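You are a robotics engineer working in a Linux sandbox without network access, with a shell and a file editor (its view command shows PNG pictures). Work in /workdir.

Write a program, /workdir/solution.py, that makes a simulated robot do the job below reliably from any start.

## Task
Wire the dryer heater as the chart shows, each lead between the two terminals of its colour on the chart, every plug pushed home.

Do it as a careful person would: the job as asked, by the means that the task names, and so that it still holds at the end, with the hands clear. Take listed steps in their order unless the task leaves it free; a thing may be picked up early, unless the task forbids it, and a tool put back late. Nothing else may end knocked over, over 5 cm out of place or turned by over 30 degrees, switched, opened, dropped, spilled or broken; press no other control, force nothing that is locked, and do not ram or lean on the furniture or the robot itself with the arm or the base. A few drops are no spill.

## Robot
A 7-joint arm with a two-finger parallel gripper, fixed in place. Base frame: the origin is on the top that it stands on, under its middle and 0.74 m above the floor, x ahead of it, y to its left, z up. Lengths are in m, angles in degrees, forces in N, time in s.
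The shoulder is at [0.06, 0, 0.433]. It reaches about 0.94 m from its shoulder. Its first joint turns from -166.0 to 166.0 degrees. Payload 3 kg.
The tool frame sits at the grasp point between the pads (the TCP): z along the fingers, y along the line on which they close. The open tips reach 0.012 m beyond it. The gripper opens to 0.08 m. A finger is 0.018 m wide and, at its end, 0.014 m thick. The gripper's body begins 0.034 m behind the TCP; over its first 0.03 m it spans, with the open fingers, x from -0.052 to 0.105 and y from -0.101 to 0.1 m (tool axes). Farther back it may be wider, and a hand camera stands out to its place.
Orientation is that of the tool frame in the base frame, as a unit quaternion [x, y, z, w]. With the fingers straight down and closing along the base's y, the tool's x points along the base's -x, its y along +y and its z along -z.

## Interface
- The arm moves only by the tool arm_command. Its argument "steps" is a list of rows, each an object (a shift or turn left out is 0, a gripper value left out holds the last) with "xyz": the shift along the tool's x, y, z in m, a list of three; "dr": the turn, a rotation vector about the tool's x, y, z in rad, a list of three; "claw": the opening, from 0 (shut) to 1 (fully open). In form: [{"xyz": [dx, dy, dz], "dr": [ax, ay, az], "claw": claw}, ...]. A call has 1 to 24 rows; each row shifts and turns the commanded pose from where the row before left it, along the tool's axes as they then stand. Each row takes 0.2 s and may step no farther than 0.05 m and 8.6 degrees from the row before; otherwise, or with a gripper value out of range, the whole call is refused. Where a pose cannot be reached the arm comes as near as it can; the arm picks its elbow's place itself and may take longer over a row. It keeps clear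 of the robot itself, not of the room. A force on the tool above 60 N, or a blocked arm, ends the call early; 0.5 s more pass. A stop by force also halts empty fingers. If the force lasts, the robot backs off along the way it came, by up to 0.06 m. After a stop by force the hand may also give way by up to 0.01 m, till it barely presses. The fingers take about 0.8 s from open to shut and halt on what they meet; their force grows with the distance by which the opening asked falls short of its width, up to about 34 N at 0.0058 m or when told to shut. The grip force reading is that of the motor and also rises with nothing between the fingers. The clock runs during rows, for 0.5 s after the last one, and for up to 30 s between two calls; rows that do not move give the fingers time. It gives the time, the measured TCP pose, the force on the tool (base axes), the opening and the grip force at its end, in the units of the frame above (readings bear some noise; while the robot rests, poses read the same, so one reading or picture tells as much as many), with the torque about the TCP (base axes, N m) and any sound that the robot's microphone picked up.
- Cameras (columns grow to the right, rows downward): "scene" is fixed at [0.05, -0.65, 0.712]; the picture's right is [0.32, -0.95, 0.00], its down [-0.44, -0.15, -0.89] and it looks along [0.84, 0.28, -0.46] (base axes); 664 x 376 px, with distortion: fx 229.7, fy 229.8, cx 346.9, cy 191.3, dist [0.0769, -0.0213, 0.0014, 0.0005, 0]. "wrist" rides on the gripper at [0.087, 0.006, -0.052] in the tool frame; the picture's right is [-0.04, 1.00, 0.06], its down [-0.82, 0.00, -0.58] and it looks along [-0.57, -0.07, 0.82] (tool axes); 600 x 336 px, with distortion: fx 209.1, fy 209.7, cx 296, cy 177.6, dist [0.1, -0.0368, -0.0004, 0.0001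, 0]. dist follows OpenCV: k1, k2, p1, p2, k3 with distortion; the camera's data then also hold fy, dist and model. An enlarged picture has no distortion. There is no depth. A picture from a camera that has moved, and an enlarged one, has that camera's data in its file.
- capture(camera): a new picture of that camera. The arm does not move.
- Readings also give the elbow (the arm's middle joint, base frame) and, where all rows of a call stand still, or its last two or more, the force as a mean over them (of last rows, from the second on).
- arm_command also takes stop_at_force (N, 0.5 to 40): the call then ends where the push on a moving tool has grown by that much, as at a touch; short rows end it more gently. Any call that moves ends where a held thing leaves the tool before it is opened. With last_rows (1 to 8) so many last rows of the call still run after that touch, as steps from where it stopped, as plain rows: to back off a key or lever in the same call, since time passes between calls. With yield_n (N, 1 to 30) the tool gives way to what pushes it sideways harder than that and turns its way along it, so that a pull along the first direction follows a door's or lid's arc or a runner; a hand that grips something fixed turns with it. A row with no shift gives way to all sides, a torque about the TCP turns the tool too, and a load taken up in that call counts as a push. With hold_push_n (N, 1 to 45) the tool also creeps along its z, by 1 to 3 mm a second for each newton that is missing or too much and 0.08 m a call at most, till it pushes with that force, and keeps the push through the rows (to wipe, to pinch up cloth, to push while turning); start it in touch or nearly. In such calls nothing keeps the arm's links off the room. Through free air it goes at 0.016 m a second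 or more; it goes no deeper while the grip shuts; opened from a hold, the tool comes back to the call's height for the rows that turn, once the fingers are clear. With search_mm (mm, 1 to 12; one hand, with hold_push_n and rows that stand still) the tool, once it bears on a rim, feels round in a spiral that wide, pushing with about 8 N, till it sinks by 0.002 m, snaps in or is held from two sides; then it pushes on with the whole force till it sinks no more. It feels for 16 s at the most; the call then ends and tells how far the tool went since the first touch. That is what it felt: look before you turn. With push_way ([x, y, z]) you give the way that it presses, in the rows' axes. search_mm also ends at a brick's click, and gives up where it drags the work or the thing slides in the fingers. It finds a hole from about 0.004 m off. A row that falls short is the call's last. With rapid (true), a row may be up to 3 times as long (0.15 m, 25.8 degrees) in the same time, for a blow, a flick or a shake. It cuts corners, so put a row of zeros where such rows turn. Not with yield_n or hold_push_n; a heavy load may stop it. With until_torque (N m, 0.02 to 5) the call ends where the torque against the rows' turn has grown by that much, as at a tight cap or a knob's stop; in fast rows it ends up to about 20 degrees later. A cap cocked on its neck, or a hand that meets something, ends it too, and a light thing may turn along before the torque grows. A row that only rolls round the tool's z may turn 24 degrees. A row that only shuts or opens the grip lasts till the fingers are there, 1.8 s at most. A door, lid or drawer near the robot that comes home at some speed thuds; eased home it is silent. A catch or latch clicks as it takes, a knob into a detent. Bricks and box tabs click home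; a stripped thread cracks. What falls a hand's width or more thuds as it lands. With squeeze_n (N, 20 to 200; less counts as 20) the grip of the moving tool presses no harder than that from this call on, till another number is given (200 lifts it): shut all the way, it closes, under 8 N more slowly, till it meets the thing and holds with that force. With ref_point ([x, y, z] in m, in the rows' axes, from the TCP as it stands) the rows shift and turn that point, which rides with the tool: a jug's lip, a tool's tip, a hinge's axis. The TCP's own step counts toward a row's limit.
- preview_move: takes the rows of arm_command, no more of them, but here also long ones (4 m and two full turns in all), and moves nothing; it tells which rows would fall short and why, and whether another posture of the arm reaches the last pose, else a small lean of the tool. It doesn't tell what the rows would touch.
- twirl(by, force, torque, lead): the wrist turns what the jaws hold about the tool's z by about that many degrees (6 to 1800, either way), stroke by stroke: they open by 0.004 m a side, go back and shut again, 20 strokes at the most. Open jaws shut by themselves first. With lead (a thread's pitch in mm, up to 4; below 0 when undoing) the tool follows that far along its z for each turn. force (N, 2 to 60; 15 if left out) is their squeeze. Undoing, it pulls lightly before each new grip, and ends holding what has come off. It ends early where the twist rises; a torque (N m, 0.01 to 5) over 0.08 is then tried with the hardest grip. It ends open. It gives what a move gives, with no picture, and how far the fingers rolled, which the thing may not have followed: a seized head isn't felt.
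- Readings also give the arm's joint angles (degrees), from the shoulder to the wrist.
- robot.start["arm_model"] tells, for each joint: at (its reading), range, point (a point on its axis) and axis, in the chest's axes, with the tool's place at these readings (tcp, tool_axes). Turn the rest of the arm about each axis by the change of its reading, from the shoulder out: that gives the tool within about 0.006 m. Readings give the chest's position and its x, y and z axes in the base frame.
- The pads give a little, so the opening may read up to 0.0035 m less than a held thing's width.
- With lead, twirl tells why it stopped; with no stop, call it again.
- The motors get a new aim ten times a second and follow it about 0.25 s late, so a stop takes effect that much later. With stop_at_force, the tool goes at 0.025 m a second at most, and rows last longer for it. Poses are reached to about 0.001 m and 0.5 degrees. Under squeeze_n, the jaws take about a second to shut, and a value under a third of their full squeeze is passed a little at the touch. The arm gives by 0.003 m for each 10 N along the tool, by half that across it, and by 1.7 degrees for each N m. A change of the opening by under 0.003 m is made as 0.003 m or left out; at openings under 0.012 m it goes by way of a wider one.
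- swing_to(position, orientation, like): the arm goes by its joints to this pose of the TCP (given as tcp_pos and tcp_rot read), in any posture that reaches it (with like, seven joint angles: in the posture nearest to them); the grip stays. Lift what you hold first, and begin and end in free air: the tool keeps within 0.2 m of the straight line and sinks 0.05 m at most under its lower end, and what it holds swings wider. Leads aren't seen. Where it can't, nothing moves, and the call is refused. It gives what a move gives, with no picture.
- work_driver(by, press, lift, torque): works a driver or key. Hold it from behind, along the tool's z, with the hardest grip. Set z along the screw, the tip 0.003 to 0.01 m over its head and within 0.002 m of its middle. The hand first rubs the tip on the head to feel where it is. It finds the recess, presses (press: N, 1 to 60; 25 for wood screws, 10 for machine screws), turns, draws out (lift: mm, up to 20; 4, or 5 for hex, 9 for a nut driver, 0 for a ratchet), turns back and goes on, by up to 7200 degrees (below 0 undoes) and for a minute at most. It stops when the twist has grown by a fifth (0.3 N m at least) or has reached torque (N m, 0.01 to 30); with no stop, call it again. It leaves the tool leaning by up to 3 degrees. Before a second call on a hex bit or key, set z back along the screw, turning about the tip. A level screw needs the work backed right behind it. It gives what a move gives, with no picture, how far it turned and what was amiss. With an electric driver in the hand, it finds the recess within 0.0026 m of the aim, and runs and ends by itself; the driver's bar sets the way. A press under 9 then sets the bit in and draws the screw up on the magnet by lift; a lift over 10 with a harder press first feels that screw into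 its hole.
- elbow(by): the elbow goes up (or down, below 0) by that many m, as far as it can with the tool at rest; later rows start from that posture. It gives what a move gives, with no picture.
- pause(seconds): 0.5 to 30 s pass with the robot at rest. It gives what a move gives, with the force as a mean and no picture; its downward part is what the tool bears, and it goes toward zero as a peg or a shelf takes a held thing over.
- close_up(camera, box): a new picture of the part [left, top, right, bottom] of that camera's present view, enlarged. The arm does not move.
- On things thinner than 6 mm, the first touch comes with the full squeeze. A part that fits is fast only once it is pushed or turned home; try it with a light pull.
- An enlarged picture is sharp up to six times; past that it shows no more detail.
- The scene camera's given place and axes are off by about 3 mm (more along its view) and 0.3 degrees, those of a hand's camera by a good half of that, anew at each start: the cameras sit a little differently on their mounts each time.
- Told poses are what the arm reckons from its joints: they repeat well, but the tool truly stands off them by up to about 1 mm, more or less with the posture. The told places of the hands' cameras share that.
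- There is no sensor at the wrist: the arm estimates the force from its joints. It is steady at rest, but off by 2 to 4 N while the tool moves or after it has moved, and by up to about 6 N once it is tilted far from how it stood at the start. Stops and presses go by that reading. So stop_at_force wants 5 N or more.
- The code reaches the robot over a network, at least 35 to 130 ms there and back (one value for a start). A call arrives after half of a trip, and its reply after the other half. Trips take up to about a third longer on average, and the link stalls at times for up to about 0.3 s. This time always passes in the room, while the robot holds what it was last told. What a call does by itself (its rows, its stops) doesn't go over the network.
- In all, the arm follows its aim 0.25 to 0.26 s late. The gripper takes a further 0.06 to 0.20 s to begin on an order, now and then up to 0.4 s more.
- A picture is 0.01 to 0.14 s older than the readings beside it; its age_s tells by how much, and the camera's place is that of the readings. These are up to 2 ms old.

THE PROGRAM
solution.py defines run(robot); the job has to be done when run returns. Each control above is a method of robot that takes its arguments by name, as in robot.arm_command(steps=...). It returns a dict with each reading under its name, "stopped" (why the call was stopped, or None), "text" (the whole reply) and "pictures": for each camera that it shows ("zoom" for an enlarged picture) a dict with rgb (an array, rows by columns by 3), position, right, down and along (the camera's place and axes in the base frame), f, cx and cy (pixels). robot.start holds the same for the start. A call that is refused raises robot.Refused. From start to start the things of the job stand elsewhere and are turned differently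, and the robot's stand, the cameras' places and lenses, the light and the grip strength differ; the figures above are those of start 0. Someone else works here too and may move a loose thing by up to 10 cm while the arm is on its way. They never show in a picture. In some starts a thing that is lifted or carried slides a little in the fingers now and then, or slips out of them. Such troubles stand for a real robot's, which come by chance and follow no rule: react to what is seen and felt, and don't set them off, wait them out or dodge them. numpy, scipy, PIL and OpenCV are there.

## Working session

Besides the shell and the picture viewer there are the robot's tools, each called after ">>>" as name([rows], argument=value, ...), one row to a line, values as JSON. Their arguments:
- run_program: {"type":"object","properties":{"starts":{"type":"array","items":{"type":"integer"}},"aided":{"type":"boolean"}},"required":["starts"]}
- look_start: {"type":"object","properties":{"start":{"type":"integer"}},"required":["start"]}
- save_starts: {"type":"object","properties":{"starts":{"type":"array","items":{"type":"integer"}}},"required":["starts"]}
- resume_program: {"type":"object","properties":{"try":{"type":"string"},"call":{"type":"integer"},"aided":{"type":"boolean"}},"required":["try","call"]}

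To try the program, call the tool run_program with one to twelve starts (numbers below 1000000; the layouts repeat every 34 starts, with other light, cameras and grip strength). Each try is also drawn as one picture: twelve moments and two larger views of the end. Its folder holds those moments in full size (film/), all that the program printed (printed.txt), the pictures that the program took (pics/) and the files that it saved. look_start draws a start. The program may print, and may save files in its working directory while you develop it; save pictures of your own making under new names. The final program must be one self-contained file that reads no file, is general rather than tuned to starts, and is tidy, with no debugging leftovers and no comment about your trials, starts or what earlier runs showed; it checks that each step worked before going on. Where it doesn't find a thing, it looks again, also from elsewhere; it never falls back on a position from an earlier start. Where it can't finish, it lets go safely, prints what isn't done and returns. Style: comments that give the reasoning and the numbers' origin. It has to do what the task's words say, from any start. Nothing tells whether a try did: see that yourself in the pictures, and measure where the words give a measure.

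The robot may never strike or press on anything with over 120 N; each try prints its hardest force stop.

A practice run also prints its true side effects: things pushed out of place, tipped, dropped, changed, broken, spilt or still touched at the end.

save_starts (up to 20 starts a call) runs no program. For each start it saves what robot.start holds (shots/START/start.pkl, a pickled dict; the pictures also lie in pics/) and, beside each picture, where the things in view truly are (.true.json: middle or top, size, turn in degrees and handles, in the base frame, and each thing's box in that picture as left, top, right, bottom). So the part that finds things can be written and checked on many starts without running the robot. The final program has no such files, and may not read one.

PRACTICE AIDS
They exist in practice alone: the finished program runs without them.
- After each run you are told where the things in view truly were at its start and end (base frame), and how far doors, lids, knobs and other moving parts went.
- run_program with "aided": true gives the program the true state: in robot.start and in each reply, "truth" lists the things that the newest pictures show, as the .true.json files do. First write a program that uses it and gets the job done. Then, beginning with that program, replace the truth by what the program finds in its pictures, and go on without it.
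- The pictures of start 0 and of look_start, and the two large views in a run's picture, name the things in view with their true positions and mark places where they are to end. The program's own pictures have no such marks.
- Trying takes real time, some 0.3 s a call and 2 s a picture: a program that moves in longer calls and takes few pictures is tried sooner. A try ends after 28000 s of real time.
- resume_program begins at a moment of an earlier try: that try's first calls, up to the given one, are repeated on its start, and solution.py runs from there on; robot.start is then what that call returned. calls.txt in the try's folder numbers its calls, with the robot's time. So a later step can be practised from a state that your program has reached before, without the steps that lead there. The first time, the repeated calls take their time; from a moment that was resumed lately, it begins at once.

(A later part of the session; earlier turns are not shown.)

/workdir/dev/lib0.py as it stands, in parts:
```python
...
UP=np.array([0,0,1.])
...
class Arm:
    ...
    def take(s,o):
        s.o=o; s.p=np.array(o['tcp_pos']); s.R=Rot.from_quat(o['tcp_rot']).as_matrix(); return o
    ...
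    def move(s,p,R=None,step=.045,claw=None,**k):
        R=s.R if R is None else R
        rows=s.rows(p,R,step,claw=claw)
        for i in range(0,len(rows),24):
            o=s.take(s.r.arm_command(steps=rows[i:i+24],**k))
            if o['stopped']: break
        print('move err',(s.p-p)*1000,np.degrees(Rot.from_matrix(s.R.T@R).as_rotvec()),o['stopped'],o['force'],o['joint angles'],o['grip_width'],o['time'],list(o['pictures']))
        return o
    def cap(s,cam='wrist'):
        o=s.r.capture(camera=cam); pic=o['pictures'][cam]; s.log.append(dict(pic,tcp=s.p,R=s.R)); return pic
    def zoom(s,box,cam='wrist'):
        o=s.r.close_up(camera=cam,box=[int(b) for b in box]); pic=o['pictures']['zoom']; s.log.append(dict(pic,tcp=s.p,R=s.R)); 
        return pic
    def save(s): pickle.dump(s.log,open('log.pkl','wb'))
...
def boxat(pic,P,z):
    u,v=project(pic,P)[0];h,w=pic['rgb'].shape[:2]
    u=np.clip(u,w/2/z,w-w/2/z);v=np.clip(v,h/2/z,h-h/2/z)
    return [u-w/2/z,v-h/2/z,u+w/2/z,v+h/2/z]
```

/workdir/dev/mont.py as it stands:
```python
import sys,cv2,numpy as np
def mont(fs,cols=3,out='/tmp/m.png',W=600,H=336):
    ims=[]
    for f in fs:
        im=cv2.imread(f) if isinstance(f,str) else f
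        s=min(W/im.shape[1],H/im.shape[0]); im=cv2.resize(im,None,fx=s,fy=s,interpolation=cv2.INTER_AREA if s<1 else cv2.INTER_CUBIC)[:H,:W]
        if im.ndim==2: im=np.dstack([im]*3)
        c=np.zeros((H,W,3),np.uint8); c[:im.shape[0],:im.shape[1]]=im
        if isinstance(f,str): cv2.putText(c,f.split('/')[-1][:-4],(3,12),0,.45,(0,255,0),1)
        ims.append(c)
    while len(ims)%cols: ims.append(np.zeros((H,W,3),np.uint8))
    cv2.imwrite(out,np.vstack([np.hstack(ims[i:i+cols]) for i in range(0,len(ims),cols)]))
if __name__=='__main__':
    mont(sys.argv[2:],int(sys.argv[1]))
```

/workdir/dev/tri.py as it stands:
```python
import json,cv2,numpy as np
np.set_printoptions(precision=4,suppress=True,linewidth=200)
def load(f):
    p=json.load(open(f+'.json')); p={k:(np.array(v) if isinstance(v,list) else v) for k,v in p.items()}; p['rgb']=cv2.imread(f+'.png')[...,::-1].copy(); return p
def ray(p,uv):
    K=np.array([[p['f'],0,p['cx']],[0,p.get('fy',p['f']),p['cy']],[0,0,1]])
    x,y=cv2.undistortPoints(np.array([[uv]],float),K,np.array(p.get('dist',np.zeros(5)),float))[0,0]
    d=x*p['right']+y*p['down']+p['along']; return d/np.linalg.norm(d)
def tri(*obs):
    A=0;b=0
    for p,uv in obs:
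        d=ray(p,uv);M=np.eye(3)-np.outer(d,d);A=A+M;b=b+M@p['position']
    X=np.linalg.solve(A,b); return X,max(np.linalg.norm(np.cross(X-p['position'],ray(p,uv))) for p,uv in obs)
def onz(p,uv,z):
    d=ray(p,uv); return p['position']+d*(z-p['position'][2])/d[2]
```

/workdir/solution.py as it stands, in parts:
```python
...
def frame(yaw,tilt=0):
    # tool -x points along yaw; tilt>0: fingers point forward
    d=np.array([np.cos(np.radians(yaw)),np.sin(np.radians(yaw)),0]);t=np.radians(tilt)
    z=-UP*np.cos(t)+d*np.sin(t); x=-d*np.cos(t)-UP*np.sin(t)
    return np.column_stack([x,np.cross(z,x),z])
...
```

View /tmp/m.png

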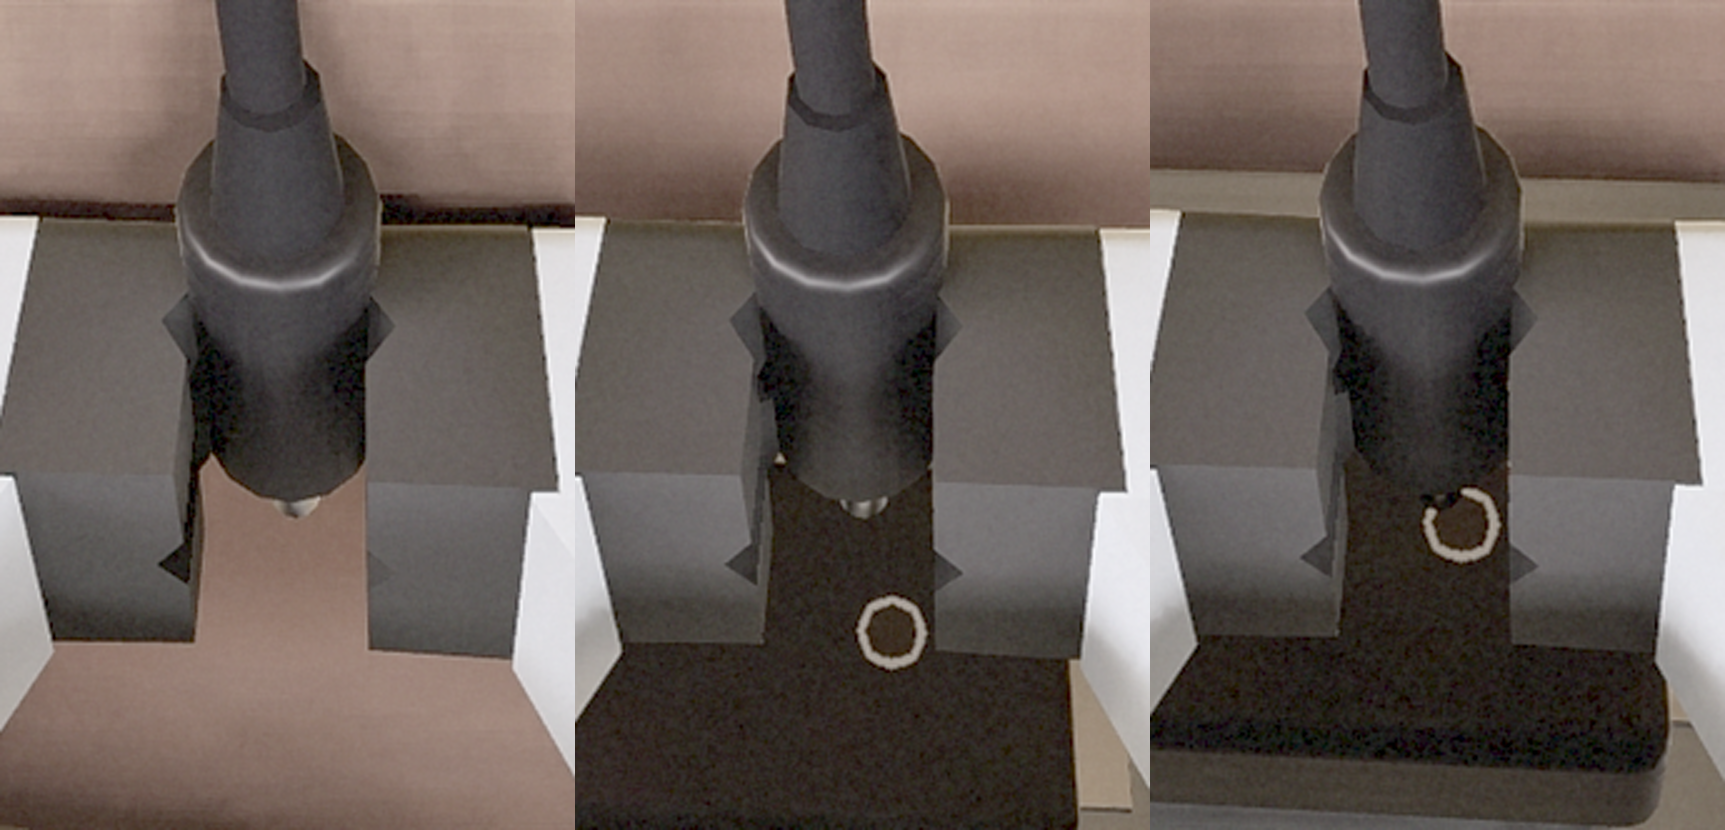

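```bash
cd /workdir; sed -n 20,28p runs/007_start0/calls.txt; cat dev/lib0.py | sed 's/^        print(.move err.*$/        pass/' > dev/lib1.py; cat dev/lib1.py > solution.py; cat >> solution.py <<'E'
def run(robot):
    a=Arm(robot)
    O=np.array([.5301,.0906,.0443]); s=np.array([.9987,-.0513,0]); d=np.cross(UP,s); yaw=np.degrees(np.arctan2(d[1],d[0]))
    S=np.array([-140,-107.5,-57.5,-25,25,57.5,107.5,140])/1000
    def tr(c='black'):
        for t in a.o['truth']:
            if t['name']==c+' plug' and t['centre'][2]>.02: print('   T',t['centre'],t['yaw'],t['tilt'],t['foot_top_z'])
    H=O+s*S[0];R=a.R;H[2]=.052
    def pos(): return np.round([(a.p-H)@d*1000,(a.p-H)@s*1000,(a.p-H)[2]*1000],1)
    def rep(o): print(pos(),o['force'],o['stopped'] and o['stopped'][:90],[(k,o[k]) for k in o if k not in robot.start and k!='mean force' and 'allow' not in k and 'stopped' not in k])
    for dz in (1,0,-1,-2,-3):
        out=[]
        for ds in (1,0,-1,-2,-3):
            a.move(H-d*.022+s*ds/1000+UP*dz/1000,R)
            a.move(H-d*.022+s*ds/1000+UP*dz/1000,R); p0=pos()
            o=a.take(robot.arm_command(steps=[{'xyz':(R.T@d*.001).tolist()}]*12,stop_at_force=6)); out.append(f'{p0[1:]}>{pos()}')
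        print(dz,*out)
    a.cap();tr()
    a.move(H-d*.02+s*.0015+UP*.001,R)
    o=a.take(robot.arm_command(steps=[{}]*5,hold_push_n=25,search_mm=5,push_way=(R.T@d).tolist())); rep(o); print(o['text'][:600])
    q=a.cap(); a.zoom(boxat(q,a.p,3)); tr()
    for i in range(16):
        rep(a.take(robot.arm_command(steps=[{'xyz':(R.T@d*-.0015).tolist()},{},{}])))
    a.save()
E
```

```text
20 17.4 s close_up
21 18.1 s arm_command
22 19.1 s pause
23 19.2 s capture
24 19.2 s close_up
25 19.3 s capture
26 19.3 s close_up
27 20.5 s arm_command
28 21.6 s arm_command
```

>>> resume_program(try="runs/007_start0", call=22, aided=true)

```text
start 0: the program ran to its end; ended at 134 s after 96 calls; force stops 0; side effects: dh black lead a is still touched; picture: runs/009_start0/film.png
truly, at the start (base frame, m): yellow lead middle [0.259, -0.015, 0.002]; yellow plug middle [0.264, 0.086, 0.005], turned -19.0 degrees; yellow plug middle [0.317, 0.068, 0.005], turned -19.0 degrees; black lead middle [0.474, -0.097, 0.004]; black plug middle [0.427, -0.003, 0.005], turned 16.0 degrees; black plug middle [0.48, 0.0, 0.006], turned 13.0 degrees; red lead middle [0.543, -0.042, 0.002]; red plug middle [0.573, 0.055, 0.005], turned -30.0 degrees; red plug middle [0.619, 0.024, 0.005], turned -33.0 degrees; blue lead middle [0.637, -0.085, 0.002]; blue plug middle [0.673, 0.01, 0.005], turned -36.0 degrees; blue plug middle [0.718, -0.023, 0.005], turned -36.0 degrees
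truly, at the end (base frame, m): yellow lead middle [0.259, -0.015, 0.002]; yellow plug middle [0.264, 0.086, 0.005], turned -19.0 degrees; yellow plug middle [0.317, 0.068, 0.005], turned -19.0 degrees; black lead middle [0.402, -0.044, 0.014]; black plug middle [0.388, 0.063, 0.042], turned -3.0 degrees; black plug middle [0.492, 0.022, 0.005], turned -40.0 degrees; red lead middle [0.543, -0.042, 0.002]; red plug middle [0.573, 0.055, 0.005], turned -30.0 degrees; blue lead middle [0.637, -0.085, 0.002]; wiring chart middle [0.435, 0.327, 0.135], turned -7.0 degrees
1 [1.2 0.8]>[-18.4   0.9   0.5] [-0.2  1.5]>[-18.2   0.2   0.9] [-1.1  1.4]>[-18.4  -1.1   0.9] [-2.4  1.4]>[-18.6  -2.8   1.3] [-2.8  1. ]>[-18.3  -2.5   0.5]
0 [ 0.8 -0.2]>[-18.5   0.3  -0.9] [0.1 0.2]>[-18.4   0.1   0. ] [-0.7  0.5]>[-18.6  -1.1   0.1] [-2.  -0.2]>[-18.4  -1.8   0.4] [-2.9 -0.7]>[-18.5  -3.   -0.8]
-1 [ 1.  -0.8]>[-18.6   0.8  -1.4] [ 0.5 -0.8]>[-18.1   0.   -1.2] [-1.3 -0.9]>[-17.8  -1.7  -1.7] [-1.9 -1. ]>[-18.1  -2.   -1.5] [-2.6 -1.1]>[-18.5  -3.1  -1.6]
-2 [ 1.2 -1.5]>[-18.1   0.5  -2.5] [ 0.7 -2.1]>[-16.4  -0.8  -2.9] [-1.5 -1.5]>[-17.1  -0.8  -2.5] [-2.1 -1.6]>[-17.7  -1.6  -2.4] [-3.1 -2.7]>[-18.4  -3.4  -2.9]
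-3 [ 0.7 -2.3]>[-17.3  -0.4  -3. ] [-0.7 -3.8]>[-14.8  -0.8  -3.3] [-1.2 -3.1]>[-15.2  -1.   -3.5] [-2.5 -3.6]>[-15.7  -1.3  -3.3] [-3.2 -3.4]>[-18.1  -2.5  -2.9]
   T [0.388, 0.08, 0.041] -3.0 90 [0.035, 0.048]
[-9.7 -0.8 -2.8] [-0.7, 0.0, -0.1] stopped in row 5: it sank and bears again, or is held from two sides; the commanded pose i [('the tool went since the first touch', [-0.0012, 0.0087, -0.0034])]
time: 115.4
tcp_pos: [0.389, 0.0881, 0.0492]
tcp_rot: [-0.688, 0.725, 0.025, 0.019]
force: [-0.7, 0.0, -0.1]
mean force: [-0.12, -8.88, 1.88]
moment: [0.14, -0.16, 0.22]
grip_width: 0.0099
finger_force: 34.0
joint angles: [11.2, 35.3, -6.9, 154.4, -39.1, -12.1, -42.9]
elbow: [0.3061, 0.039, 0.644]
joints allow a turn about the tool's z of: [280.0, -220.0]
the tool went since the first touch: [-0.0012, 0.0087, -0.0034]
chest position: [-0.0, 0.0001, 0.433]
chest axes: [[1.0, 0.0002, 0.0], [-0.0002, 1.0, 0.0], [0.0, 0.0, 1.0]]
stopped in row 5: it sank and bears again, or is held from two sides;
   T [0.39, 0.088, 0.042] -3.0 89 [0.036, 0.048]
[-9.7 -0.8 -2.9] [-0.1, 5.4, 0.1] None []
[-9.7 -0.7 -2.9] [-0.7, 8.0, -0.1] None []
[-9.8 -0.7 -3. ] [-0.1, 14.0, -0.7] None []
[-9.8 -0.7 -3. ] [-0.8, 16.9, -0.8] None []
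[-9.8 -0.7 -3. ] [0.6, 20.2, -1.2] None []
[-19.6  -1.3  -3.2] [0.4, 0.6, 1.3] None []
[-20.6  -0.6  -3. ] [0.2, 0.5, 1.4] None []
[-22.1  -0.7  -2.8] [0.1, 0.3, 1.7] None []
[-23.8  -1.   -2.7] [0.4, 0.9, 1.6] None []
[-25.5  -1.   -3. ] [0.5, 0.9, 1.4] None []
[-26.9  -1.3  -3.1] [0.8, 0.6, 0.9] None []
[-27.9  -0.9  -2.9] [0.6, 1.3, 0.5] None []
[-30.   -1.2  -2.9] [1.0, 0.7, -0.2] None []
[-31.2  -0.8  -2. ] [1.1, 0.8, -0.4] None []
[-32.9  -0.6  -2.1] [0.9, 0.5, 0.0] None []
[-34.1  -1.1  -2.3] [0.8, 0.2, 0.7] None []
```

```bash
cd /workdir; cat dev/lib1.py > solution.py; cat >> solution.py <<'E'
def run(robot):
    a=Arm(robot)
    O=np.array([.5301,.0906,.0443]); s=np.array([.9987,-.0513,0]); d=np.cross(UP,s); yaw=np.degrees(np.arctan2(d[1],d[0]))
    S=np.array([-140,-107.5,-57.5,-25,25,57.5,107.5,140])/1000
    def tr(c='black'):
        for t in a.o['truth']:
            if t['name']==c+' plug' and t['centre'][2]>.02: print('   T',t['centre'],t['yaw'],t['tilt'],t['foot_top_z'])
    H=O+s*S[0];R=a.R;H[2]=.052
    def pos(): return np.round([(a.p-H)@d*1000,(a.p-H)@s*1000,(a.p-H)[2]*1000],1)
    def rep(o): print(pos(),o['force'],o['stopped'] and o['stopped'][:90],[(k,o[k]) for k in o if k not in robot.start and k!='mean force' and 'allow' not in k and 'stopped' not in k])
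    a.move(H-d*.022-s*.0008-UP*.003,R);a.move(H-d*.022-s*.0008-UP*.003,R)
    for i in range(24):
        rep(a.take(robot.arm_command(steps=[{'xyz':(R.T@d*.001).tolist()},{},{}])))
        if a.o['force'][1]<-36: break
    rep(a.take(robot.arm_command(steps=[{'xyz':(R.T@d*-.003).tolist()}]*4)))
    rep(a.take(robot.arm_command(steps=[{'claw':0.22}])))
    a.move(a.p+UP*.04,R)
    a.move(H+UP*.09-d*.0,frame(yaw,-35),claw=1);a.take(robot.pause(seconds=.5))
    q=a.cap(); a.zoom(boxat(q,H-d*.01,5)); tr()
    a.move(H+UP*.09+d*.04,frame(yaw,-35),claw=1);a.take(robot.pause(seconds=.5))
    q=a.cap(); a.zoom(boxat(q,H-d*.01,5)); tr()
    a.save()
E
```

```text
(no output)
```

>>> resume_program(try="runs/007_start0", call=22, aided=true)

```text
start 0: the program ran to its end; ended at 56 s after 37 calls; force stops 0; side effects: none; picture: runs/010_start0/film.png
truly, at the start (base frame, m): yellow lead middle [0.259, -0.015, 0.002]; yellow plug middle [0.264, 0.086, 0.005], turned -19.0 degrees; yellow plug middle [0.317, 0.068, 0.005], turned -19.0 degrees; black lead middle [0.474, -0.097, 0.004]; black plug middle [0.427, -0.003, 0.005], turned 16.0 degrees; black plug middle [0.48, 0.0, 0.006], turned 13.0 degrees; red lead middle [0.543, -0.042, 0.002]; red plug middle [0.573, 0.055, 0.005], turned -30.0 degrees; red plug middle [0.619, 0.024, 0.005], turned -33.0 degrees; blue lead middle [0.637, -0.085, 0.002]; blue plug middle [0.673, 0.01, 0.005], turned -36.0 degrees; blue plug middle [0.718, -0.023, 0.005], turned -36.0 degrees
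truly, at the end (base frame, m): yellow lead middle [0.259, -0.015, 0.002]; yellow plug middle [0.264, 0.086, 0.005], turned -19.0 degrees; yellow plug middle [0.317, 0.068, 0.005], turned -19.0 degrees; black lead middle [0.397, -0.024, 0.013]; black plug middle [0.39, 0.092, 0.041], turned -3.0 degrees; black plug middle [0.493, 0.022, 0.005], turned -41.0 degrees; red lead middle [0.543, -0.042, 0.002]; red plug middle [0.573, 0.055, 0.005], turned -30.0 degrees; red plug middle [0.619, 0.024, 0.005], turned -33.0 degrees; blue lead middle [0.637, -0.085, 0.002]; blue plug middle [0.673, 0.01, 0.005], turned -36.0 degrees; blue plug middle [0.718, -0.023, 0.005], turned -36.0 degrees; wiring chart middle [0.435, 0.327, 0.135], turned -7.0 degrees
[-20.9  -0.7  -3.6] [0.5, -0.8, 0.7] None []
[-19.8  -0.1  -3.6] [1.0, -0.3, 0.7] None []
[-18.8  -0.5  -3.7] [1.0, -0.7, 0.9] None []
[-17.6  -0.8  -2.7] [0.7, 0.2, 0.4] None []
[-16.8  -0.4  -2.8] [0.2, -0.2, -0.2] None []
[-16.3  -0.5  -3. ] [-2.1, -2.0, 0.3] None []
[-16.2  -0.6  -3.1] [-1.9, -3.1, 1.1] None []
[-15.6  -0.8  -3.2] [-0.9, -4.2, 1.0] None []
[-15.5  -0.8  -3.2] [-0.8, -5.6, 0.9] None []
[-15.1  -0.9  -3.1] [-2.2, -8.1, 1.7] None []
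[-12.8  -0.7  -3.2] [-1.4, -6.7, 1.1] None []
[-12.7  -0.7  -3.2] [-2.6, -9.6, 1.9] None []
[-11.8  -0.9  -3.1] [-1.3, -9.6, 2.0] None []
[-11.7  -0.9  -3.1] [-1.9, -12.4, 2.5] None []
[-11.7  -0.9  -3.1] [-1.7, -12.2, 2.4] None []
[-11.3  -0.8  -3.1] [-3.2, -14.4, 3.2] None []
[-11.2  -0.9  -3.1] [-2.7, -18.4, 3.3] None []
[-10.4  -1.   -2.9] [-1.9, -19.0, 2.8] None []
[-10.3  -1.1  -2.9] [-2.0, -21.5, 3.1] None []
[-10.3  -1.1  -2.9] [-3.6, -24.9, 3.8] None []
[-8.4 -1.1 -2.9] [-2.4, -21.7, 3.0] None []
[-5.7 -1.  -2.9] [-2.1, -17.1, 2.9] None [('heard', 'snap')]
[-5.7 -1.  -2.9] [-2.5, -18.8, 3.3] None []
[-5.7 -1.  -2.9] [-3.9, -22.6, 4.0] None []
[-5.8 -0.8 -3.2] [-1.0, 10.5, 0.3] None []
[-5.8 -0.8 -3.2] [0.0, -0.4, 1.0] None []
   T [0.39, 0.092, 0.041] -3.0 91 [0.035, 0.048]
   T [0.39, 0.092, 0.041] -3.0 91 [0.035, 0.048]
```

```bash
cd /workdir/runs/010_start0/pics; python3 /workdir/dev/mont.py 3 $(ls *zoom.png) $(ls *wrist.png | tail -1)
```

```text
(no output)
```

View /tmp/m.png

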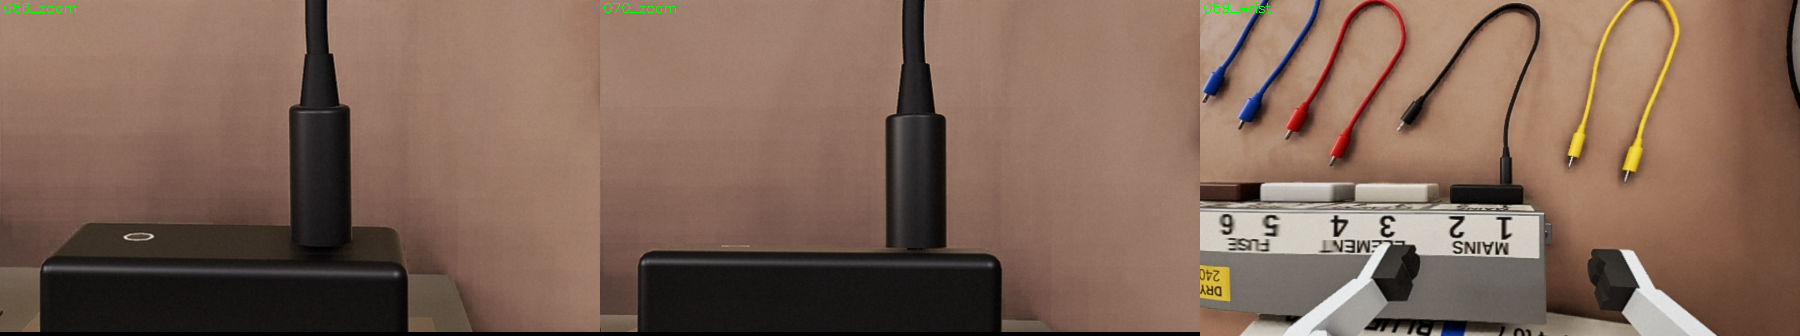

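```bash
cd /workdir; cat > /tmp/a.py <<'E'
import sys,pickle;sys.path.insert(0,'/workdir/dev')
from tri import *
p=load('shots/0/pics/000_scene')
# far corner of room on floor, wall direction from the table's edge
for uv in [(339,205),(270,188),(125,375),(250,275)]: print('table',onz(p,uv,0))
for uv in [(400,194),(640,270)]: print('floor',onz(p,uv,-.74))
a=onz(p,(339,205),0);b=onz(p,(125,375),0);u=(a-b)/np.linalg.norm(a-b);n=np.cross([0,0,1],u);print(u,n,a@n)
for D in (.5,.55,.6,.65):
  r=ray(p,(213,66));X=p['position']+r*(D-p['position']@n)/(r@n);r=ray(p,(205,57));Y=p['position']+r*(D-p['position']@n)/(r@n);print(D,X,Y,onz(p,(247,58),Y[2])@n,onz(p,(30,45),Y[2])@n)
p=load('shots/3/pics/000_scene')
for uv in [(153,306),(363,275),(359,183)]: print('plate',onz(p,uv,.1))
print(onz(p,(363,303),.07),onz(p,(363,303),.06))
p=load('shots/5/pics/000_scene')
for uv in [(147,113),(238,144),(216,52)]: print('plate',onz(p,uv,.1))
for i in range(34):
    T={}
    for j in (i,i+34):
      if j<48:
        for c in ['scene','wrist']:
          for t in json.load(open(f'shots/{j}/pics/000_{c}.true.json'))['things']:
            if 'plug' in t['name']: T[tuple(t['centre'])]=t
    r=sorted((np.hypot(c[0]-.06,c[1]),c,t['yaw']) for c,t in T.items())
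    print(i,len(r),round(r[0][0],2),r[0][1][:2],r[0][2],r[1][1][:2],round(r[-1][0],2),end=' | ' if i%2==0 else '\n')
E
python3 /tmp/a.py
```

```text
table [ 1.1599 -0.2232  0.    ]
table [1.2216 0.3035 0.    ]
table [0.1902 0.0032 0.    ]
table [ 0.5545 -0.0795  0.    ]
floor [ 2.8429 -0.4493 -0.74  ]
floor [ 2.1641 -2.3886 -0.74  ]
[ 0.9738 -0.2274  0.    ] [ 0.2274  0.9738 -0.    ] 0.04639920239330346
0.5 [0.9781 0.2851 0.7175] [0.954  0.2907 0.7495] 0.3427785885577894 0.293767957680124
0.55 [1.0194 0.3268 0.7177] [0.9943 0.3327 0.7512] 0.38576984545926774 0.3345743790826266
0.6 [1.0608 0.3685 0.718 ] [1.0346 0.3746 0.7528] 0.42876110236074627 0.3753808004851291
0.65 [1.1022 0.4101 0.7182] [1.0749 0.4165 0.7545] 0.47175235926222464 0.4161872218876317
plate [-0.1905 -0.1205  0.1   ]
plate [ 0.1549 -0.0951  0.1   ]
plate [0.2054 0.2118 0.1   ]
[ 0.1495 -0.1297  0.07  ] [ 0.1516 -0.122   0.06  ]
plate [ 0.1454 -0.1199  0.1   ]
plate [0.1104 0.2149 0.1   ]
plate [-0.2118 -0.1252  0.1   ]
0 10 0.22 (0.264, 0.086) -19.0 (0.317, 0.068) 0.66 | 1 8 0.32 (0.339, -0.161) -17.0 (0.385, -0.033) 0.73
2 8 0.31 (0.261, 0.231) 75.0 (0.276, 0.285) 0.72 | 3 8 0.28 (0.336, 0.039) 9.0 (0.391, 0.048) 0.58
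4 8 0.28 (0.335, 0.072) 17.0 (0.389, 0.088) 0.69 | 5 10 0.31 (0.162, 0.293) -178.0 (0.218, 0.304) 0.74
6 8 0.16 (0.217, 0.002) -13.0 (0.271, -0.011) 0.65 | 7 10 0.25 (0.239, 0.18) 81.0 (0.248, 0.236) 0.69
8 8 0.27 (0.314, 0.101) -26.0 (0.365, 0.077) 0.76 | 9 10 0.13 (0.167, 0.067) 7.0 (0.215, 0.076) 0.5
10 8 0.26 (0.24, -0.182) -35.0 (0.286, -0.214) 0.72 | 11 8 0.31 (0.108, -0.309) -77.0 (0.12, -0.363) 0.73
12 8 0.32 (0.23, 0.272) 20.0 (0.282, 0.291) 0.7 | 13 8 0.23 (0.281, 0.079) 20.0 (0.333, 0.096) 0.68
14 8 0.25 (0.313, -0.03) 165.0 (0.366, -0.035) 0.65 | 15 8 0.24 (0.26, 0.139) 70.0 (0.279, 0.191) 0.73
16 8 0.3 (0.16, 0.286) 39.0 (0.203, 0.322) 0.73 | 17 8 0.24 (0.117, 0.238) 40.0 (0.159, 0.274) 0.79
18 8 0.3 (0.22, 0.25) 56.0 (0.251, 0.296) 0.73 | 19 8 0.19 (0.166, -0.161) -49.0 (0.203, -0.204) 0.66
20 8 0.3 (0.315, 0.166) 4.0 (0.371, 0.17) 0.7 | 21 6 0.33 (0.368, 0.128) -10.0 (0.423, 0.118) 0.78
22 8 0.31 (0.257, 0.244) 62.0 (0.283, 0.294) 0.69 | 23 8 0.28 (0.28, -0.165) -44.0 (0.32, -0.204) 0.72
24 8 0.22 (0.179, 0.18) -137.0 (0.22, 0.219) 0.71 | 25 6 0.27 (0.188, 0.242) 48.0 (0.225, 0.284) 0.73
26 8 0.29 (0.066, -0.29) -22.0 (0.117, -0.311) 0.71 | 27 8 0.26 (0.314, -0.029) -51.0 (0.349, -0.073) 0.68
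28 8 0.24 (0.212, 0.189) -122.0 (0.242, 0.237) 0.74 | 29 8 0.33 (0.176, 0.309) 43.0 (0.216, 0.347) 0.72
30 8 0.28 (0.207, -0.235) -62.0 (0.233, -0.285) 0.74 | 31 8 0.35 (0.028, 0.344) 11.0 (0.083, 0.355) 0.76
32 8 0.29 (0.259, 0.205) -97.0 (0.266, 0.26) 0.69 | 33 8 0.2 (0.185, -0.151) -21.0 (0.237, -0.172) 0.52
```

```bash
cd /workdir; cat > /tmp/a.py <<'E'
import sys,pickle;sys.path.insert(0,'/workdir/dev')
from tri import *
D='runs/006_start0/pics/'
a,b,c,e,f,g=[load(D+n+'_zoom') for n in ['004','009','013','020','025','034']]
O=np.array([.5301,.0906,0]); s=np.array([.9987,-.0513,0]);UP=np.array([0,0,1.]); d=np.cross(UP,s)
def rect(p,X):
    X=X-p['position'];z=X@p['along'];return cv2.remap(p['rgb'],(X@p['right']/z*p['f']+p['cx']).astype('f'),(X@p['down']/z*p['f']+p['cy']).astype('f'),1)
u,v=np.meshgrid(np.arange(-180,180,.25)/1000,np.arange(100,0,-.25)/1000);u=u[...,None];v=v[...,None]
im=np.vstack([rect(e,O+u*s+v*d+UP*.090),rect(a,O+u*s+v*UP+d*.020)])
for x in range(0,1440,80): cv2.line(im,(x,395),(x,405),(0,255,0));cv2.putText(im,str(x//4-180),(x,392),0,.4,(0,255,0))
for y in range(0,800,40): cv2.line(im,(0,y),(20,y),(0,255,0))
cv2.imwrite('/tmp/m.png',im[...,::-1])
L=pickle.load(open('runs/006_start0/log.pkl','rb'));q=L[-5]
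for uv,y in [((250,884),-.09),((338,884),-.09),((388,829),-.02),((380,756),-.02),((78,832),-.012),((28,790),-.012),((122,796),-.012),((75,753),-.012),((305,941),-.015),((200,695),-.09),((338,695),-.09)]:
    uv=(uv[0]*1.122,(uv[1]-672)*1.122)
    r=ray(g,uv);n=q['R'][:,1];t=((q['tcp']-g['position'])@n+y)/(r@n);print(q['R'].T@(g['position']+t*r-q['tcp'])*1000)
print(q['R'].T@(g['position']-q['tcp']))
E
python3 /tmp/a.py
```

```text
[ 19.985  -90.     -34.8547]
[-16.0167 -90.     -32.1106]
[-50.5318 -20.     -45.3196]
[-50.4824 -20.     -81.3687]
[ 95.3935 -12.     -49.836 ]
[109.53   -12.     -68.8693]
[ 72.7345 -12.     -65.189 ]
[ 86.5699 -12.     -83.9545]
[  2.2315 -15.      13.3782]
[  23.3478  -90.     -104.9516]
[ -26.7559  -90.     -105.7325]
[ 0.0016 -0.392  -0.0931]
```

View /tmp/m.png

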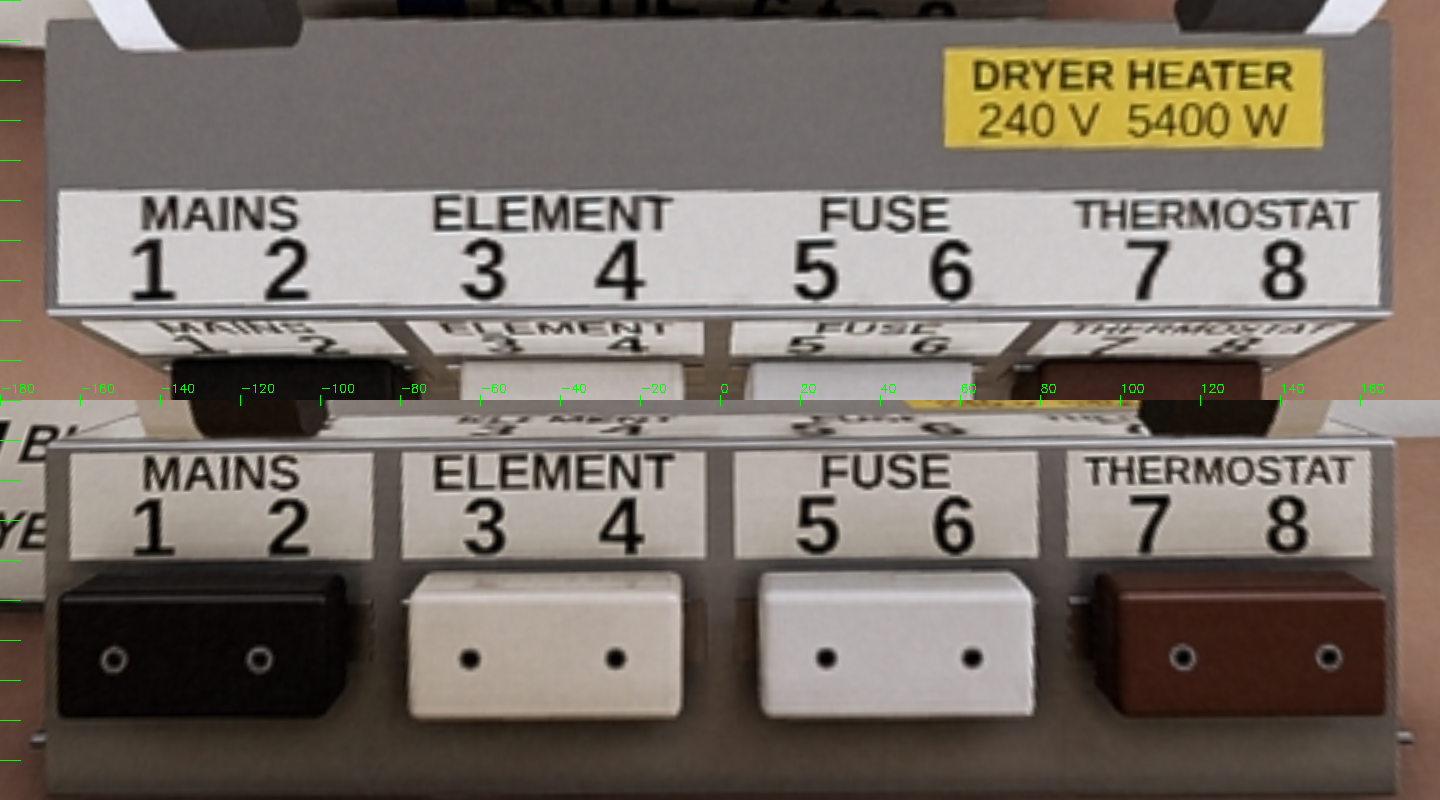

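```bash
cd /workdir; cat > dev/p1_core.py <<'E'
"""Wire the dryer heater: read the chart, then push each lead's two plugs into their sockets.

Everything is measured with the hand's camera, as the arm often stands in the scene camera's way.
Lengths are in metres (MM turns millimetres into them), angles in degrees, forces in newtons.
"""
import itertools

import cv2
import numpy as np
from scipy import ndimage
from scipy.optimize import least_squares, minimize
from scipy.spatial.transform import Rotation

MM = 0.001
UP = np.array([0.0, 0.0, 1.0])

# The parts' shapes, as measured in enlarged pictures. Their size varies by some percent, so they
# are multiplied by a scale that is measured on the row of sockets.
# Heater frame: origin on the bench under the middle of that row, x from socket 1 to socket 8,
# y into the heater, z up.
BLOCK_X = np.array([-123.2, -41.1, 41.1, 123.2]) * MM
SOCKET_X = (BLOCK_X[:, None] + np.array([-16.85, 16.85]) * MM).ravel()
SOCKET_Z = 41.5 * MM
HEATER_TOP = 88 * MM
PLUG_RADIUS = 5.6 * MM
BARREL, PIN, BOOT = 24.5 * MM, 12.7 * MM, 10 * MM
CORD_RADIUS = 2 * MM


class Stuck(Exception):
    """The job cannot go on."""


# ---------------------------------------------------------------- geometry and pictures

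def unit(v):
    v = np.asarray(v, float)
    return v / np.linalg.norm(v, axis=-1, keepdims=True)


def heading(yaw):
    return np.array([np.cos(np.radians(yaw)), np.sin(np.radians(yaw)), 0.0])


def yaw_of(v):
    return float(np.degrees(np.arctan2(v[1], v[0])))


def wrap(angle):
    return (angle + 180) % 360 - 180


def tool_axes(yaw, lean=0.0):
    """The hand facing along `yaw`, its camera at the rear, the fingertips `lean` degrees ahead."""
    ahead, t = heading(yaw), np.radians(lean)
    z = ahead * np.sin(t) - UP * np.cos(t)
    x = -ahead * np.cos(t) - UP * np.sin(t)
    return np.column_stack([x, np.cross(z, x), z])


def lattice(origin, a, a_steps, b, b_steps):
    """Points of a plane, as a picture: columns run along `a`, rows along `b`."""
    return (origin + np.asarray(a_steps)[None, :, None] * a
            + np.asarray(b_steps)[:, None, None] * b)


def corners(box):
    return np.array(list(itertools.product(*box)), float)


def smooth(image, sigma):
    return cv2.GaussianBlur(np.asarray(image, np.float32), (0, 0), sigma)


class View:
    """A picture with its camera. `hidden` are convex sets of points that block the sight."""

    def __init__(self, picture, shift=0.0, hidden=()):
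        self.rgb = np.asarray(picture["rgb"], np.float32)
        self.place = np.asarray(picture["position"], float) + shift
        self.axes = np.array([picture[k] for k in ("right", "down", "along")], float)
        self.focal = np.array([picture["f"], picture.get("fy", picture["f"])], float)
        self.centre = np.array([picture["cx"], picture["cy"]], float)
        self.dist = np.asarray(picture.get("dist", np.zeros(5)), float)
        self.size = np.array(self.rgb.shape[1::-1])
        self.clear = np.ones(self.rgb.shape[:2], np.uint8)
        for points in hidden:
            hull = cv2.convexHull(self.project(points, limit=False).astype(np.int32))
            cv2.fillConvexPoly(self.clear, hull, 0)

    def project(self, points, limit=True):
        local = (np.asarray(points) - self.place) @ self.axes.T
        depth = np.maximum(local[..., 2], MM)
        x, y = local[..., 0] / depth, local[..., 1] / depth
        if self.dist.any():
            # The lens polynomial folds back beyond the picture's corners, so it is held there.
            k1, k2, p1, p2, k3 = self.dist
            r2 = np.minimum(x * x + y * y, np.sum((self.size / 2 / self.focal) ** 2))
            gain = 1 + r2 * (k1 + r2 * (k2 + r2 * k3))
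            x, y = (x * gain + 2 * p1 * x * y + p2 * (r2 + 2 * x * x),
                    y * gain + 2 * p2 * x * y + p1 * (r2 + 2 * y * y))
        pixels = np.clip(np.stack([x, y], -1) * self.focal + self.centre, -2e4, 2e4)
        return np.where((depth[..., None] > MM) | (not limit), pixels, -2e4)

    def sample(self, points):
        """The colours at these points of the room, and whether each is in sight."""
        pixels = self.project(points).astype(np.float32)
        shape = pixels.shape[:-1]
        pixels = pixels.reshape(-1, shape[-1], 2)
        rgb = cv2.remap(self.rgb, pixels, None, cv2.INTER_LINEAR, borderMode=cv2.BORDER_REPLICATE)
        seen = cv2.remap(self.clear, pixels, None, cv2.INTER_NEAREST)
        return rgb.reshape(shape + (3,)), seen.reshape(shape) > 0

E
cat > dev/p3_find.py <<'E'

# ---------------------------------------------------------------- the heater

class Heater:
    def __init__(self, origin, yaw, scale=1.0):
        self.origin, self.yaw, self.scale = np.asarray(origin, float), yaw, scale
        self.inward = heading(yaw)
        self.right = np.cross(self.inward, UP)
        self.axes = np.array([self.right, self.inward, UP])

    def at(self, x, y, z):
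        return self.origin + np.array([x, y, z]) @ self.axes

    def local(self, points):
        return (points - self.origin) @ self.axes.T

    def socket(self, index):
        return self.at(SOCKET_X[index] * self.scale, 0, SOCKET_Z * self.scale)


def lid_cues(rgb):
    """Brightness and yellowness, as logarithms, so that light and colour cast only shift them."""
    log = np.log(rgb + 12)
    return np.dstack([log[..., :2].mean(-1), 1.5 * (log[..., 1] - log[..., 2])]).astype(np.float32)


def lid_pattern(cell):
    """The heater's lid (336 x 72 mm): grey, with a lettered white strip and a yellow plate."""
    lid = np.full((72, 336, 3), 135, np.float32)
    lid[1:30] = 215
    lid[41:66, 224:319] = 190, 170, 65
    for middle, half in zip(BLOCK_X / MM + 168, (20, 30, 16, 35)):
        lid[20:29, int(middle - half):int(middle + half)] = 140
    for middle in SOCKET_X / MM + 168:
        lid[3:18, int(middle - 4):int(middle + 5)] = 110
    size = round(336 * MM / cell), round(72 * MM / cell)
    return lid_cues(smooth(cv2.resize(lid, size, interpolation=cv2.INTER_AREA), 0.6))


def match_lid(view, middle, reach, yaws, cell, scales=(1.02,)):
    """The best likeness (-1 to 1) of the lid within `reach` of `middle`, and the heater there."""
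    pattern = lid_pattern(cell)
    rows, columns = pattern.shape[:2]
    best = -1.0, None
    for yaw, scale in itertools.product(yaws, scales):
        frame = Heater([middle[0], middle[1], -5 * MM], yaw, scale)
        xs = np.arange(-reach - 0.168, reach + 0.168, cell) * scale
        ys = np.arange(-reach - 0.036, reach + 0.036, cell) * scale
        rgb, seen = view.sample(lattice(frame.at(0, 0, HEATER_TOP * scale),
                                        frame.right, xs, frame.inward, ys))
        cues = lid_cues(smooth(rgb, 0.6))
        score = cv2.matchTemplate(cues, pattern, cv2.TM_CCOEFF_NORMED)
        gain = cv2.matchTemplate(cues, pattern, cv2.TM_CCOEFF) / (
            pattern.var((0, 1)).sum() * rows * columns)
        share = cv2.matchTemplate(seen.astype(np.float32), np.ones((rows, columns), np.float32),
                                  cv2.TM_CCORR) / (rows * columns)
        score[(gain < 0.2) | (share < 0.85)] = -1
        row, column = np.unravel_index(score.argmax(), score.shape)
        if score[row, column] > best[0]:
            # The lid's front edge lies 22 mm behind the sockets.
            origin = frame.at(xs[column] + (168 * MM - cell / 2) * scale,
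                              ys[row] - (22 * MM + cell / 2) * scale, 0)
            best = float(score[row, column]), Heater(origin, yaw, scale)
    return best

E
cat > /tmp/a.py <<'E'
import sys,pickle,time;sys.path.insert(0,'/workdir/dev')
exec(open('dev/p1_core.py').read()+open('dev/p3_find.py').read())
np.set_printoptions(precision=3,suppress=True)
for i in range(48):
    d=pickle.load(open(f'shots/{i}/start.pkl','rb'));out=[]
    for c in ('scene','wrist'):
        t=time.time();v=View(d['pictures'][c])
        sc,h=match_lid(v,np.array(d['tcp_pos']),.6,range(0,360,4),6*MM)
        s2,h=match_lid(v,h.at(0,.058,0),.02,h.yaw+np.arange(-3,3.1,1),3*MM,(.96,.99,1.02,1.05,1.08))
        out.append(f'{sc:.2f} {s2:.2f} {h.origin[:2]} {h.yaw:.0f} {h.scale}' if h else 'none')
    print(i,*out,round(time.time()-t,1),sep=' | ')
E
python3 /tmp/a.py
```

```text
0 | 0.48 0.46 [0.441 0.282] 81 0.96 | 0.80 0.83 [0.745 0.242] 269 0.96 | 1.1
1 | 0.94 0.93 [ 0.493 -0.014] 81 1.02 | 0.94 0.94 [ 0.483 -0.02 ] 81 1.05 | 1.1
2 | 0.93 0.89 [0.203 0.47 ] 150 1.02 | 0.68 0.77 [0.196 0.482] 149 0.99 | 1.3
3 | 0.94 0.93 [0.521 0.11 ] 99 0.99 | 0.90 0.96 [0.514 0.1  ] 99 0.99 | 1.3
4 | 0.94 0.91 [0.534 0.164] 97 1.02 | 0.70 0.78 [0.528 0.162] 97 0.99 | 1.3
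5 | 0.89 0.93 [0.403 0.358] 315 1.05 | 0.58 0.57 [0.537 0.576] 246 0.96 | 1.3
6 | 0.90 0.88 [0.451 0.14 ] 101 1.02 | 0.96 0.95 [0.457 0.14 ] 102 1.02 | 1.2
7 | 0.89 0.85 [0.282 0.462] 140 1.02 | 0.65 0.71 [0.288 0.462] 142 0.96 | 1.2
8 | 0.95 0.94 [0.525 0.137] 95 1.02 | 0.97 0.95 [0.525 0.134] 95 1.02 | 1.4
9 | 0.95 0.93 [0.437 0.141] 90 1.02 | 0.88 0.87 [0.645 0.291] 271 0.99 | 1.3
10 | 0.90 0.93 [ 0.419 -0.267] 51 0.99 | 0.87 0.95 [ 0.422 -0.268] 51 0.99 | 1.3
11 | 0.95 0.94 [ 0.35  -0.368] 31 1.05 | 0.91 0.95 [ 0.347 -0.373] 31 1.08 | 1.3
12 | 0.89 0.85 [0.207 0.504] 147 1.02 | 0.86 0.89 [0.208 0.5  ] 147 1.02 | 1.2
13 | 0.88 0.93 [0.487 0.247] 97 0.99 | 0.82 0.85 [0.668 0.423] 275 0.96 | 1.3
14 | 0.88 0.90 [ 0.518 -0.083] 274 1.08 | 0.92 0.94 [ 0.521 -0.084] 272 1.08 | 1.4
15 | 0.92 0.90 [0.389 0.368] 125 1.02 | 0.97 0.96 [0.381 0.362] 124 1.02 | 1.4
16 | 0.95 0.92 [0.286 0.445] 139 1.02 | 0.41 0.37 [0.655 0.415] 241 0.96 | 1.3
17 | 0.96 0.95 [0.286 0.438] 140 1.02 | 0.79 0.81 [0.285 0.438] 139 1.02 | 1.3
18 | 0.96 0.95 [0.226 0.471] 148 1.05 | 0.92 0.92 [0.22  0.467] 147 1.05 | 1.2
19 | 0.95 0.96 [ 0.403 -0.245] 52 1.02 | 0.95 0.94 [ 0.402 -0.252] 52 1.02 | 1.1
20 | 0.93 0.91 [0.506 0.265] 101 0.99 | 0.63 0.77 [0.506 0.265] 101 0.99 | 1.1
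21 | 0.91 0.88 [0.49  0.244] 105 1.05 | 0.78 0.81 [0.65  0.447] 284 0.99 | 1.1
22 | 0.86 0.89 [0.255 0.481] 146 0.99 | 0.91 0.95 [0.253 0.478] 145 0.99 | 1.2
23 | 0.97 0.95 [ 0.43  -0.314] 37 1.02 | 0.95 0.94 [ 0.427 -0.32 ] 37 1.02 | 1.1
24 | 0.90 0.92 [0.404 0.284] 304 0.99 | 0.64 0.77 [0.409 0.278] 303 0.96 | 1.4
25 | 0.88 0.85 [0.311 0.46 ] 129 1.05 | 0.50 0.49 [0.855 0.754] 229 1.02 | 1.3
26 | 0.92 0.95 [ 0.318 -0.336] 42 1.05 | 0.47 0.43 [ 0.996 -0.439] 257 1.05 | 1.3
27 | 0.95 0.94 [ 0.528 -0.034] 75 1.05 | 0.93 0.95 [ 0.522 -0.039] 76 1.05 | 1.3
28 | 0.96 0.94 [0.431 0.325] 309 1.05 | 0.57 0.53 [1.076 0.771] 99 0.96 | 1.3
29 | 0.87 0.84 [0.287 0.471] 138 1.02 | 0.62 0.67 [0.311 0.724] 319 0.99 | 1.1
30 | 0.95 0.95 [ 0.285 -0.459] 13 0.99 | 0.95 0.94 [ 0.283 -0.457] 13 1.02 | 1.2
31 | 0.88 0.90 [0.307 0.477] 128 0.99 | 0.90 0.94 [0.306 0.483] 128 0.99 | 1.3
32 | 0.91 0.93 [0.438 0.34 ] 321 0.99 | 0.96 0.96 [0.436 0.343] 321 0.99 | 1.4
33 | 0.92 0.95 [ 0.414 -0.111] 75 1.02 | 0.67 0.74 [ 0.415 -0.103] 77 0.96 | 1.2
34 | 0.93 0.95 [0.53  0.104] 87 0.99 | 0.77 0.85 [0.532 0.086] 86 0.99 | 1.3
35 | 0.95 0.94 [ 0.488 -0.015] 82 1.02 | 0.89 0.93 [ 0.488 -0.018] 82 1.02 | 1.3
36 | 0.92 0.96 [0.204 0.483] 150 0.99 | 0.80 0.85 [0.195 0.48 ] 149 0.99 | 1.1
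37 | 0.90 0.93 [0.515 0.105] 100 0.99 | 0.94 0.96 [0.517 0.105] 99 0.99 | 1.2
38 | 0.94 0.91 [0.537 0.18 ] 98 1.02 | 0.66 0.78 [0.527 0.165] 97 1.02 | 1.3
39 | 0.97 0.96 [0.403 0.362] 315 1.05 | 0.94 0.96 [0.408 0.355] 314 1.05 | 1.3
40 | 0.94 0.93 [0.462 0.14 ] 102 1.05 | 0.86 0.86 [0.625 0.338] 283 0.96 | 1.3
41 | 0.76 0.74 [ 0.481 -0.128] 153 0.96 | 0.73 0.68 [0.973 0.723] 219 1.02 | 1.3
42 | 0.94 0.91 [0.523 0.136] 96 1.02 | 0.91 0.92 [0.529 0.141] 96 0.99 | 1.2
43 | 0.92 0.91 [0.441 0.131] 91 1.02 | 0.85 0.86 [0.652 0.297] 271 1.02 | 1.2
44 | 0.91 0.91 [ 0.422 -0.266] 51 0.99 | 0.88 0.96 [ 0.422 -0.266] 51 0.99 | 1.3
45 | 0.92 0.96 [ 0.343 -0.367] 30 1.08 | 0.94 0.93 [ 0.35  -0.368] 30 1.05 | 1.4
46 | 0.81 0.86 [0.208 0.506] 147 0.99 | 0.62 0.59 [0.808 0.844] 227 0.99 | 1.4
47 | 0.87 0.91 [0.489 0.25 ] 98 0.99 | 0.64 0.62 [ 0.548 -0.183] 106 0.96 | 1.5
```

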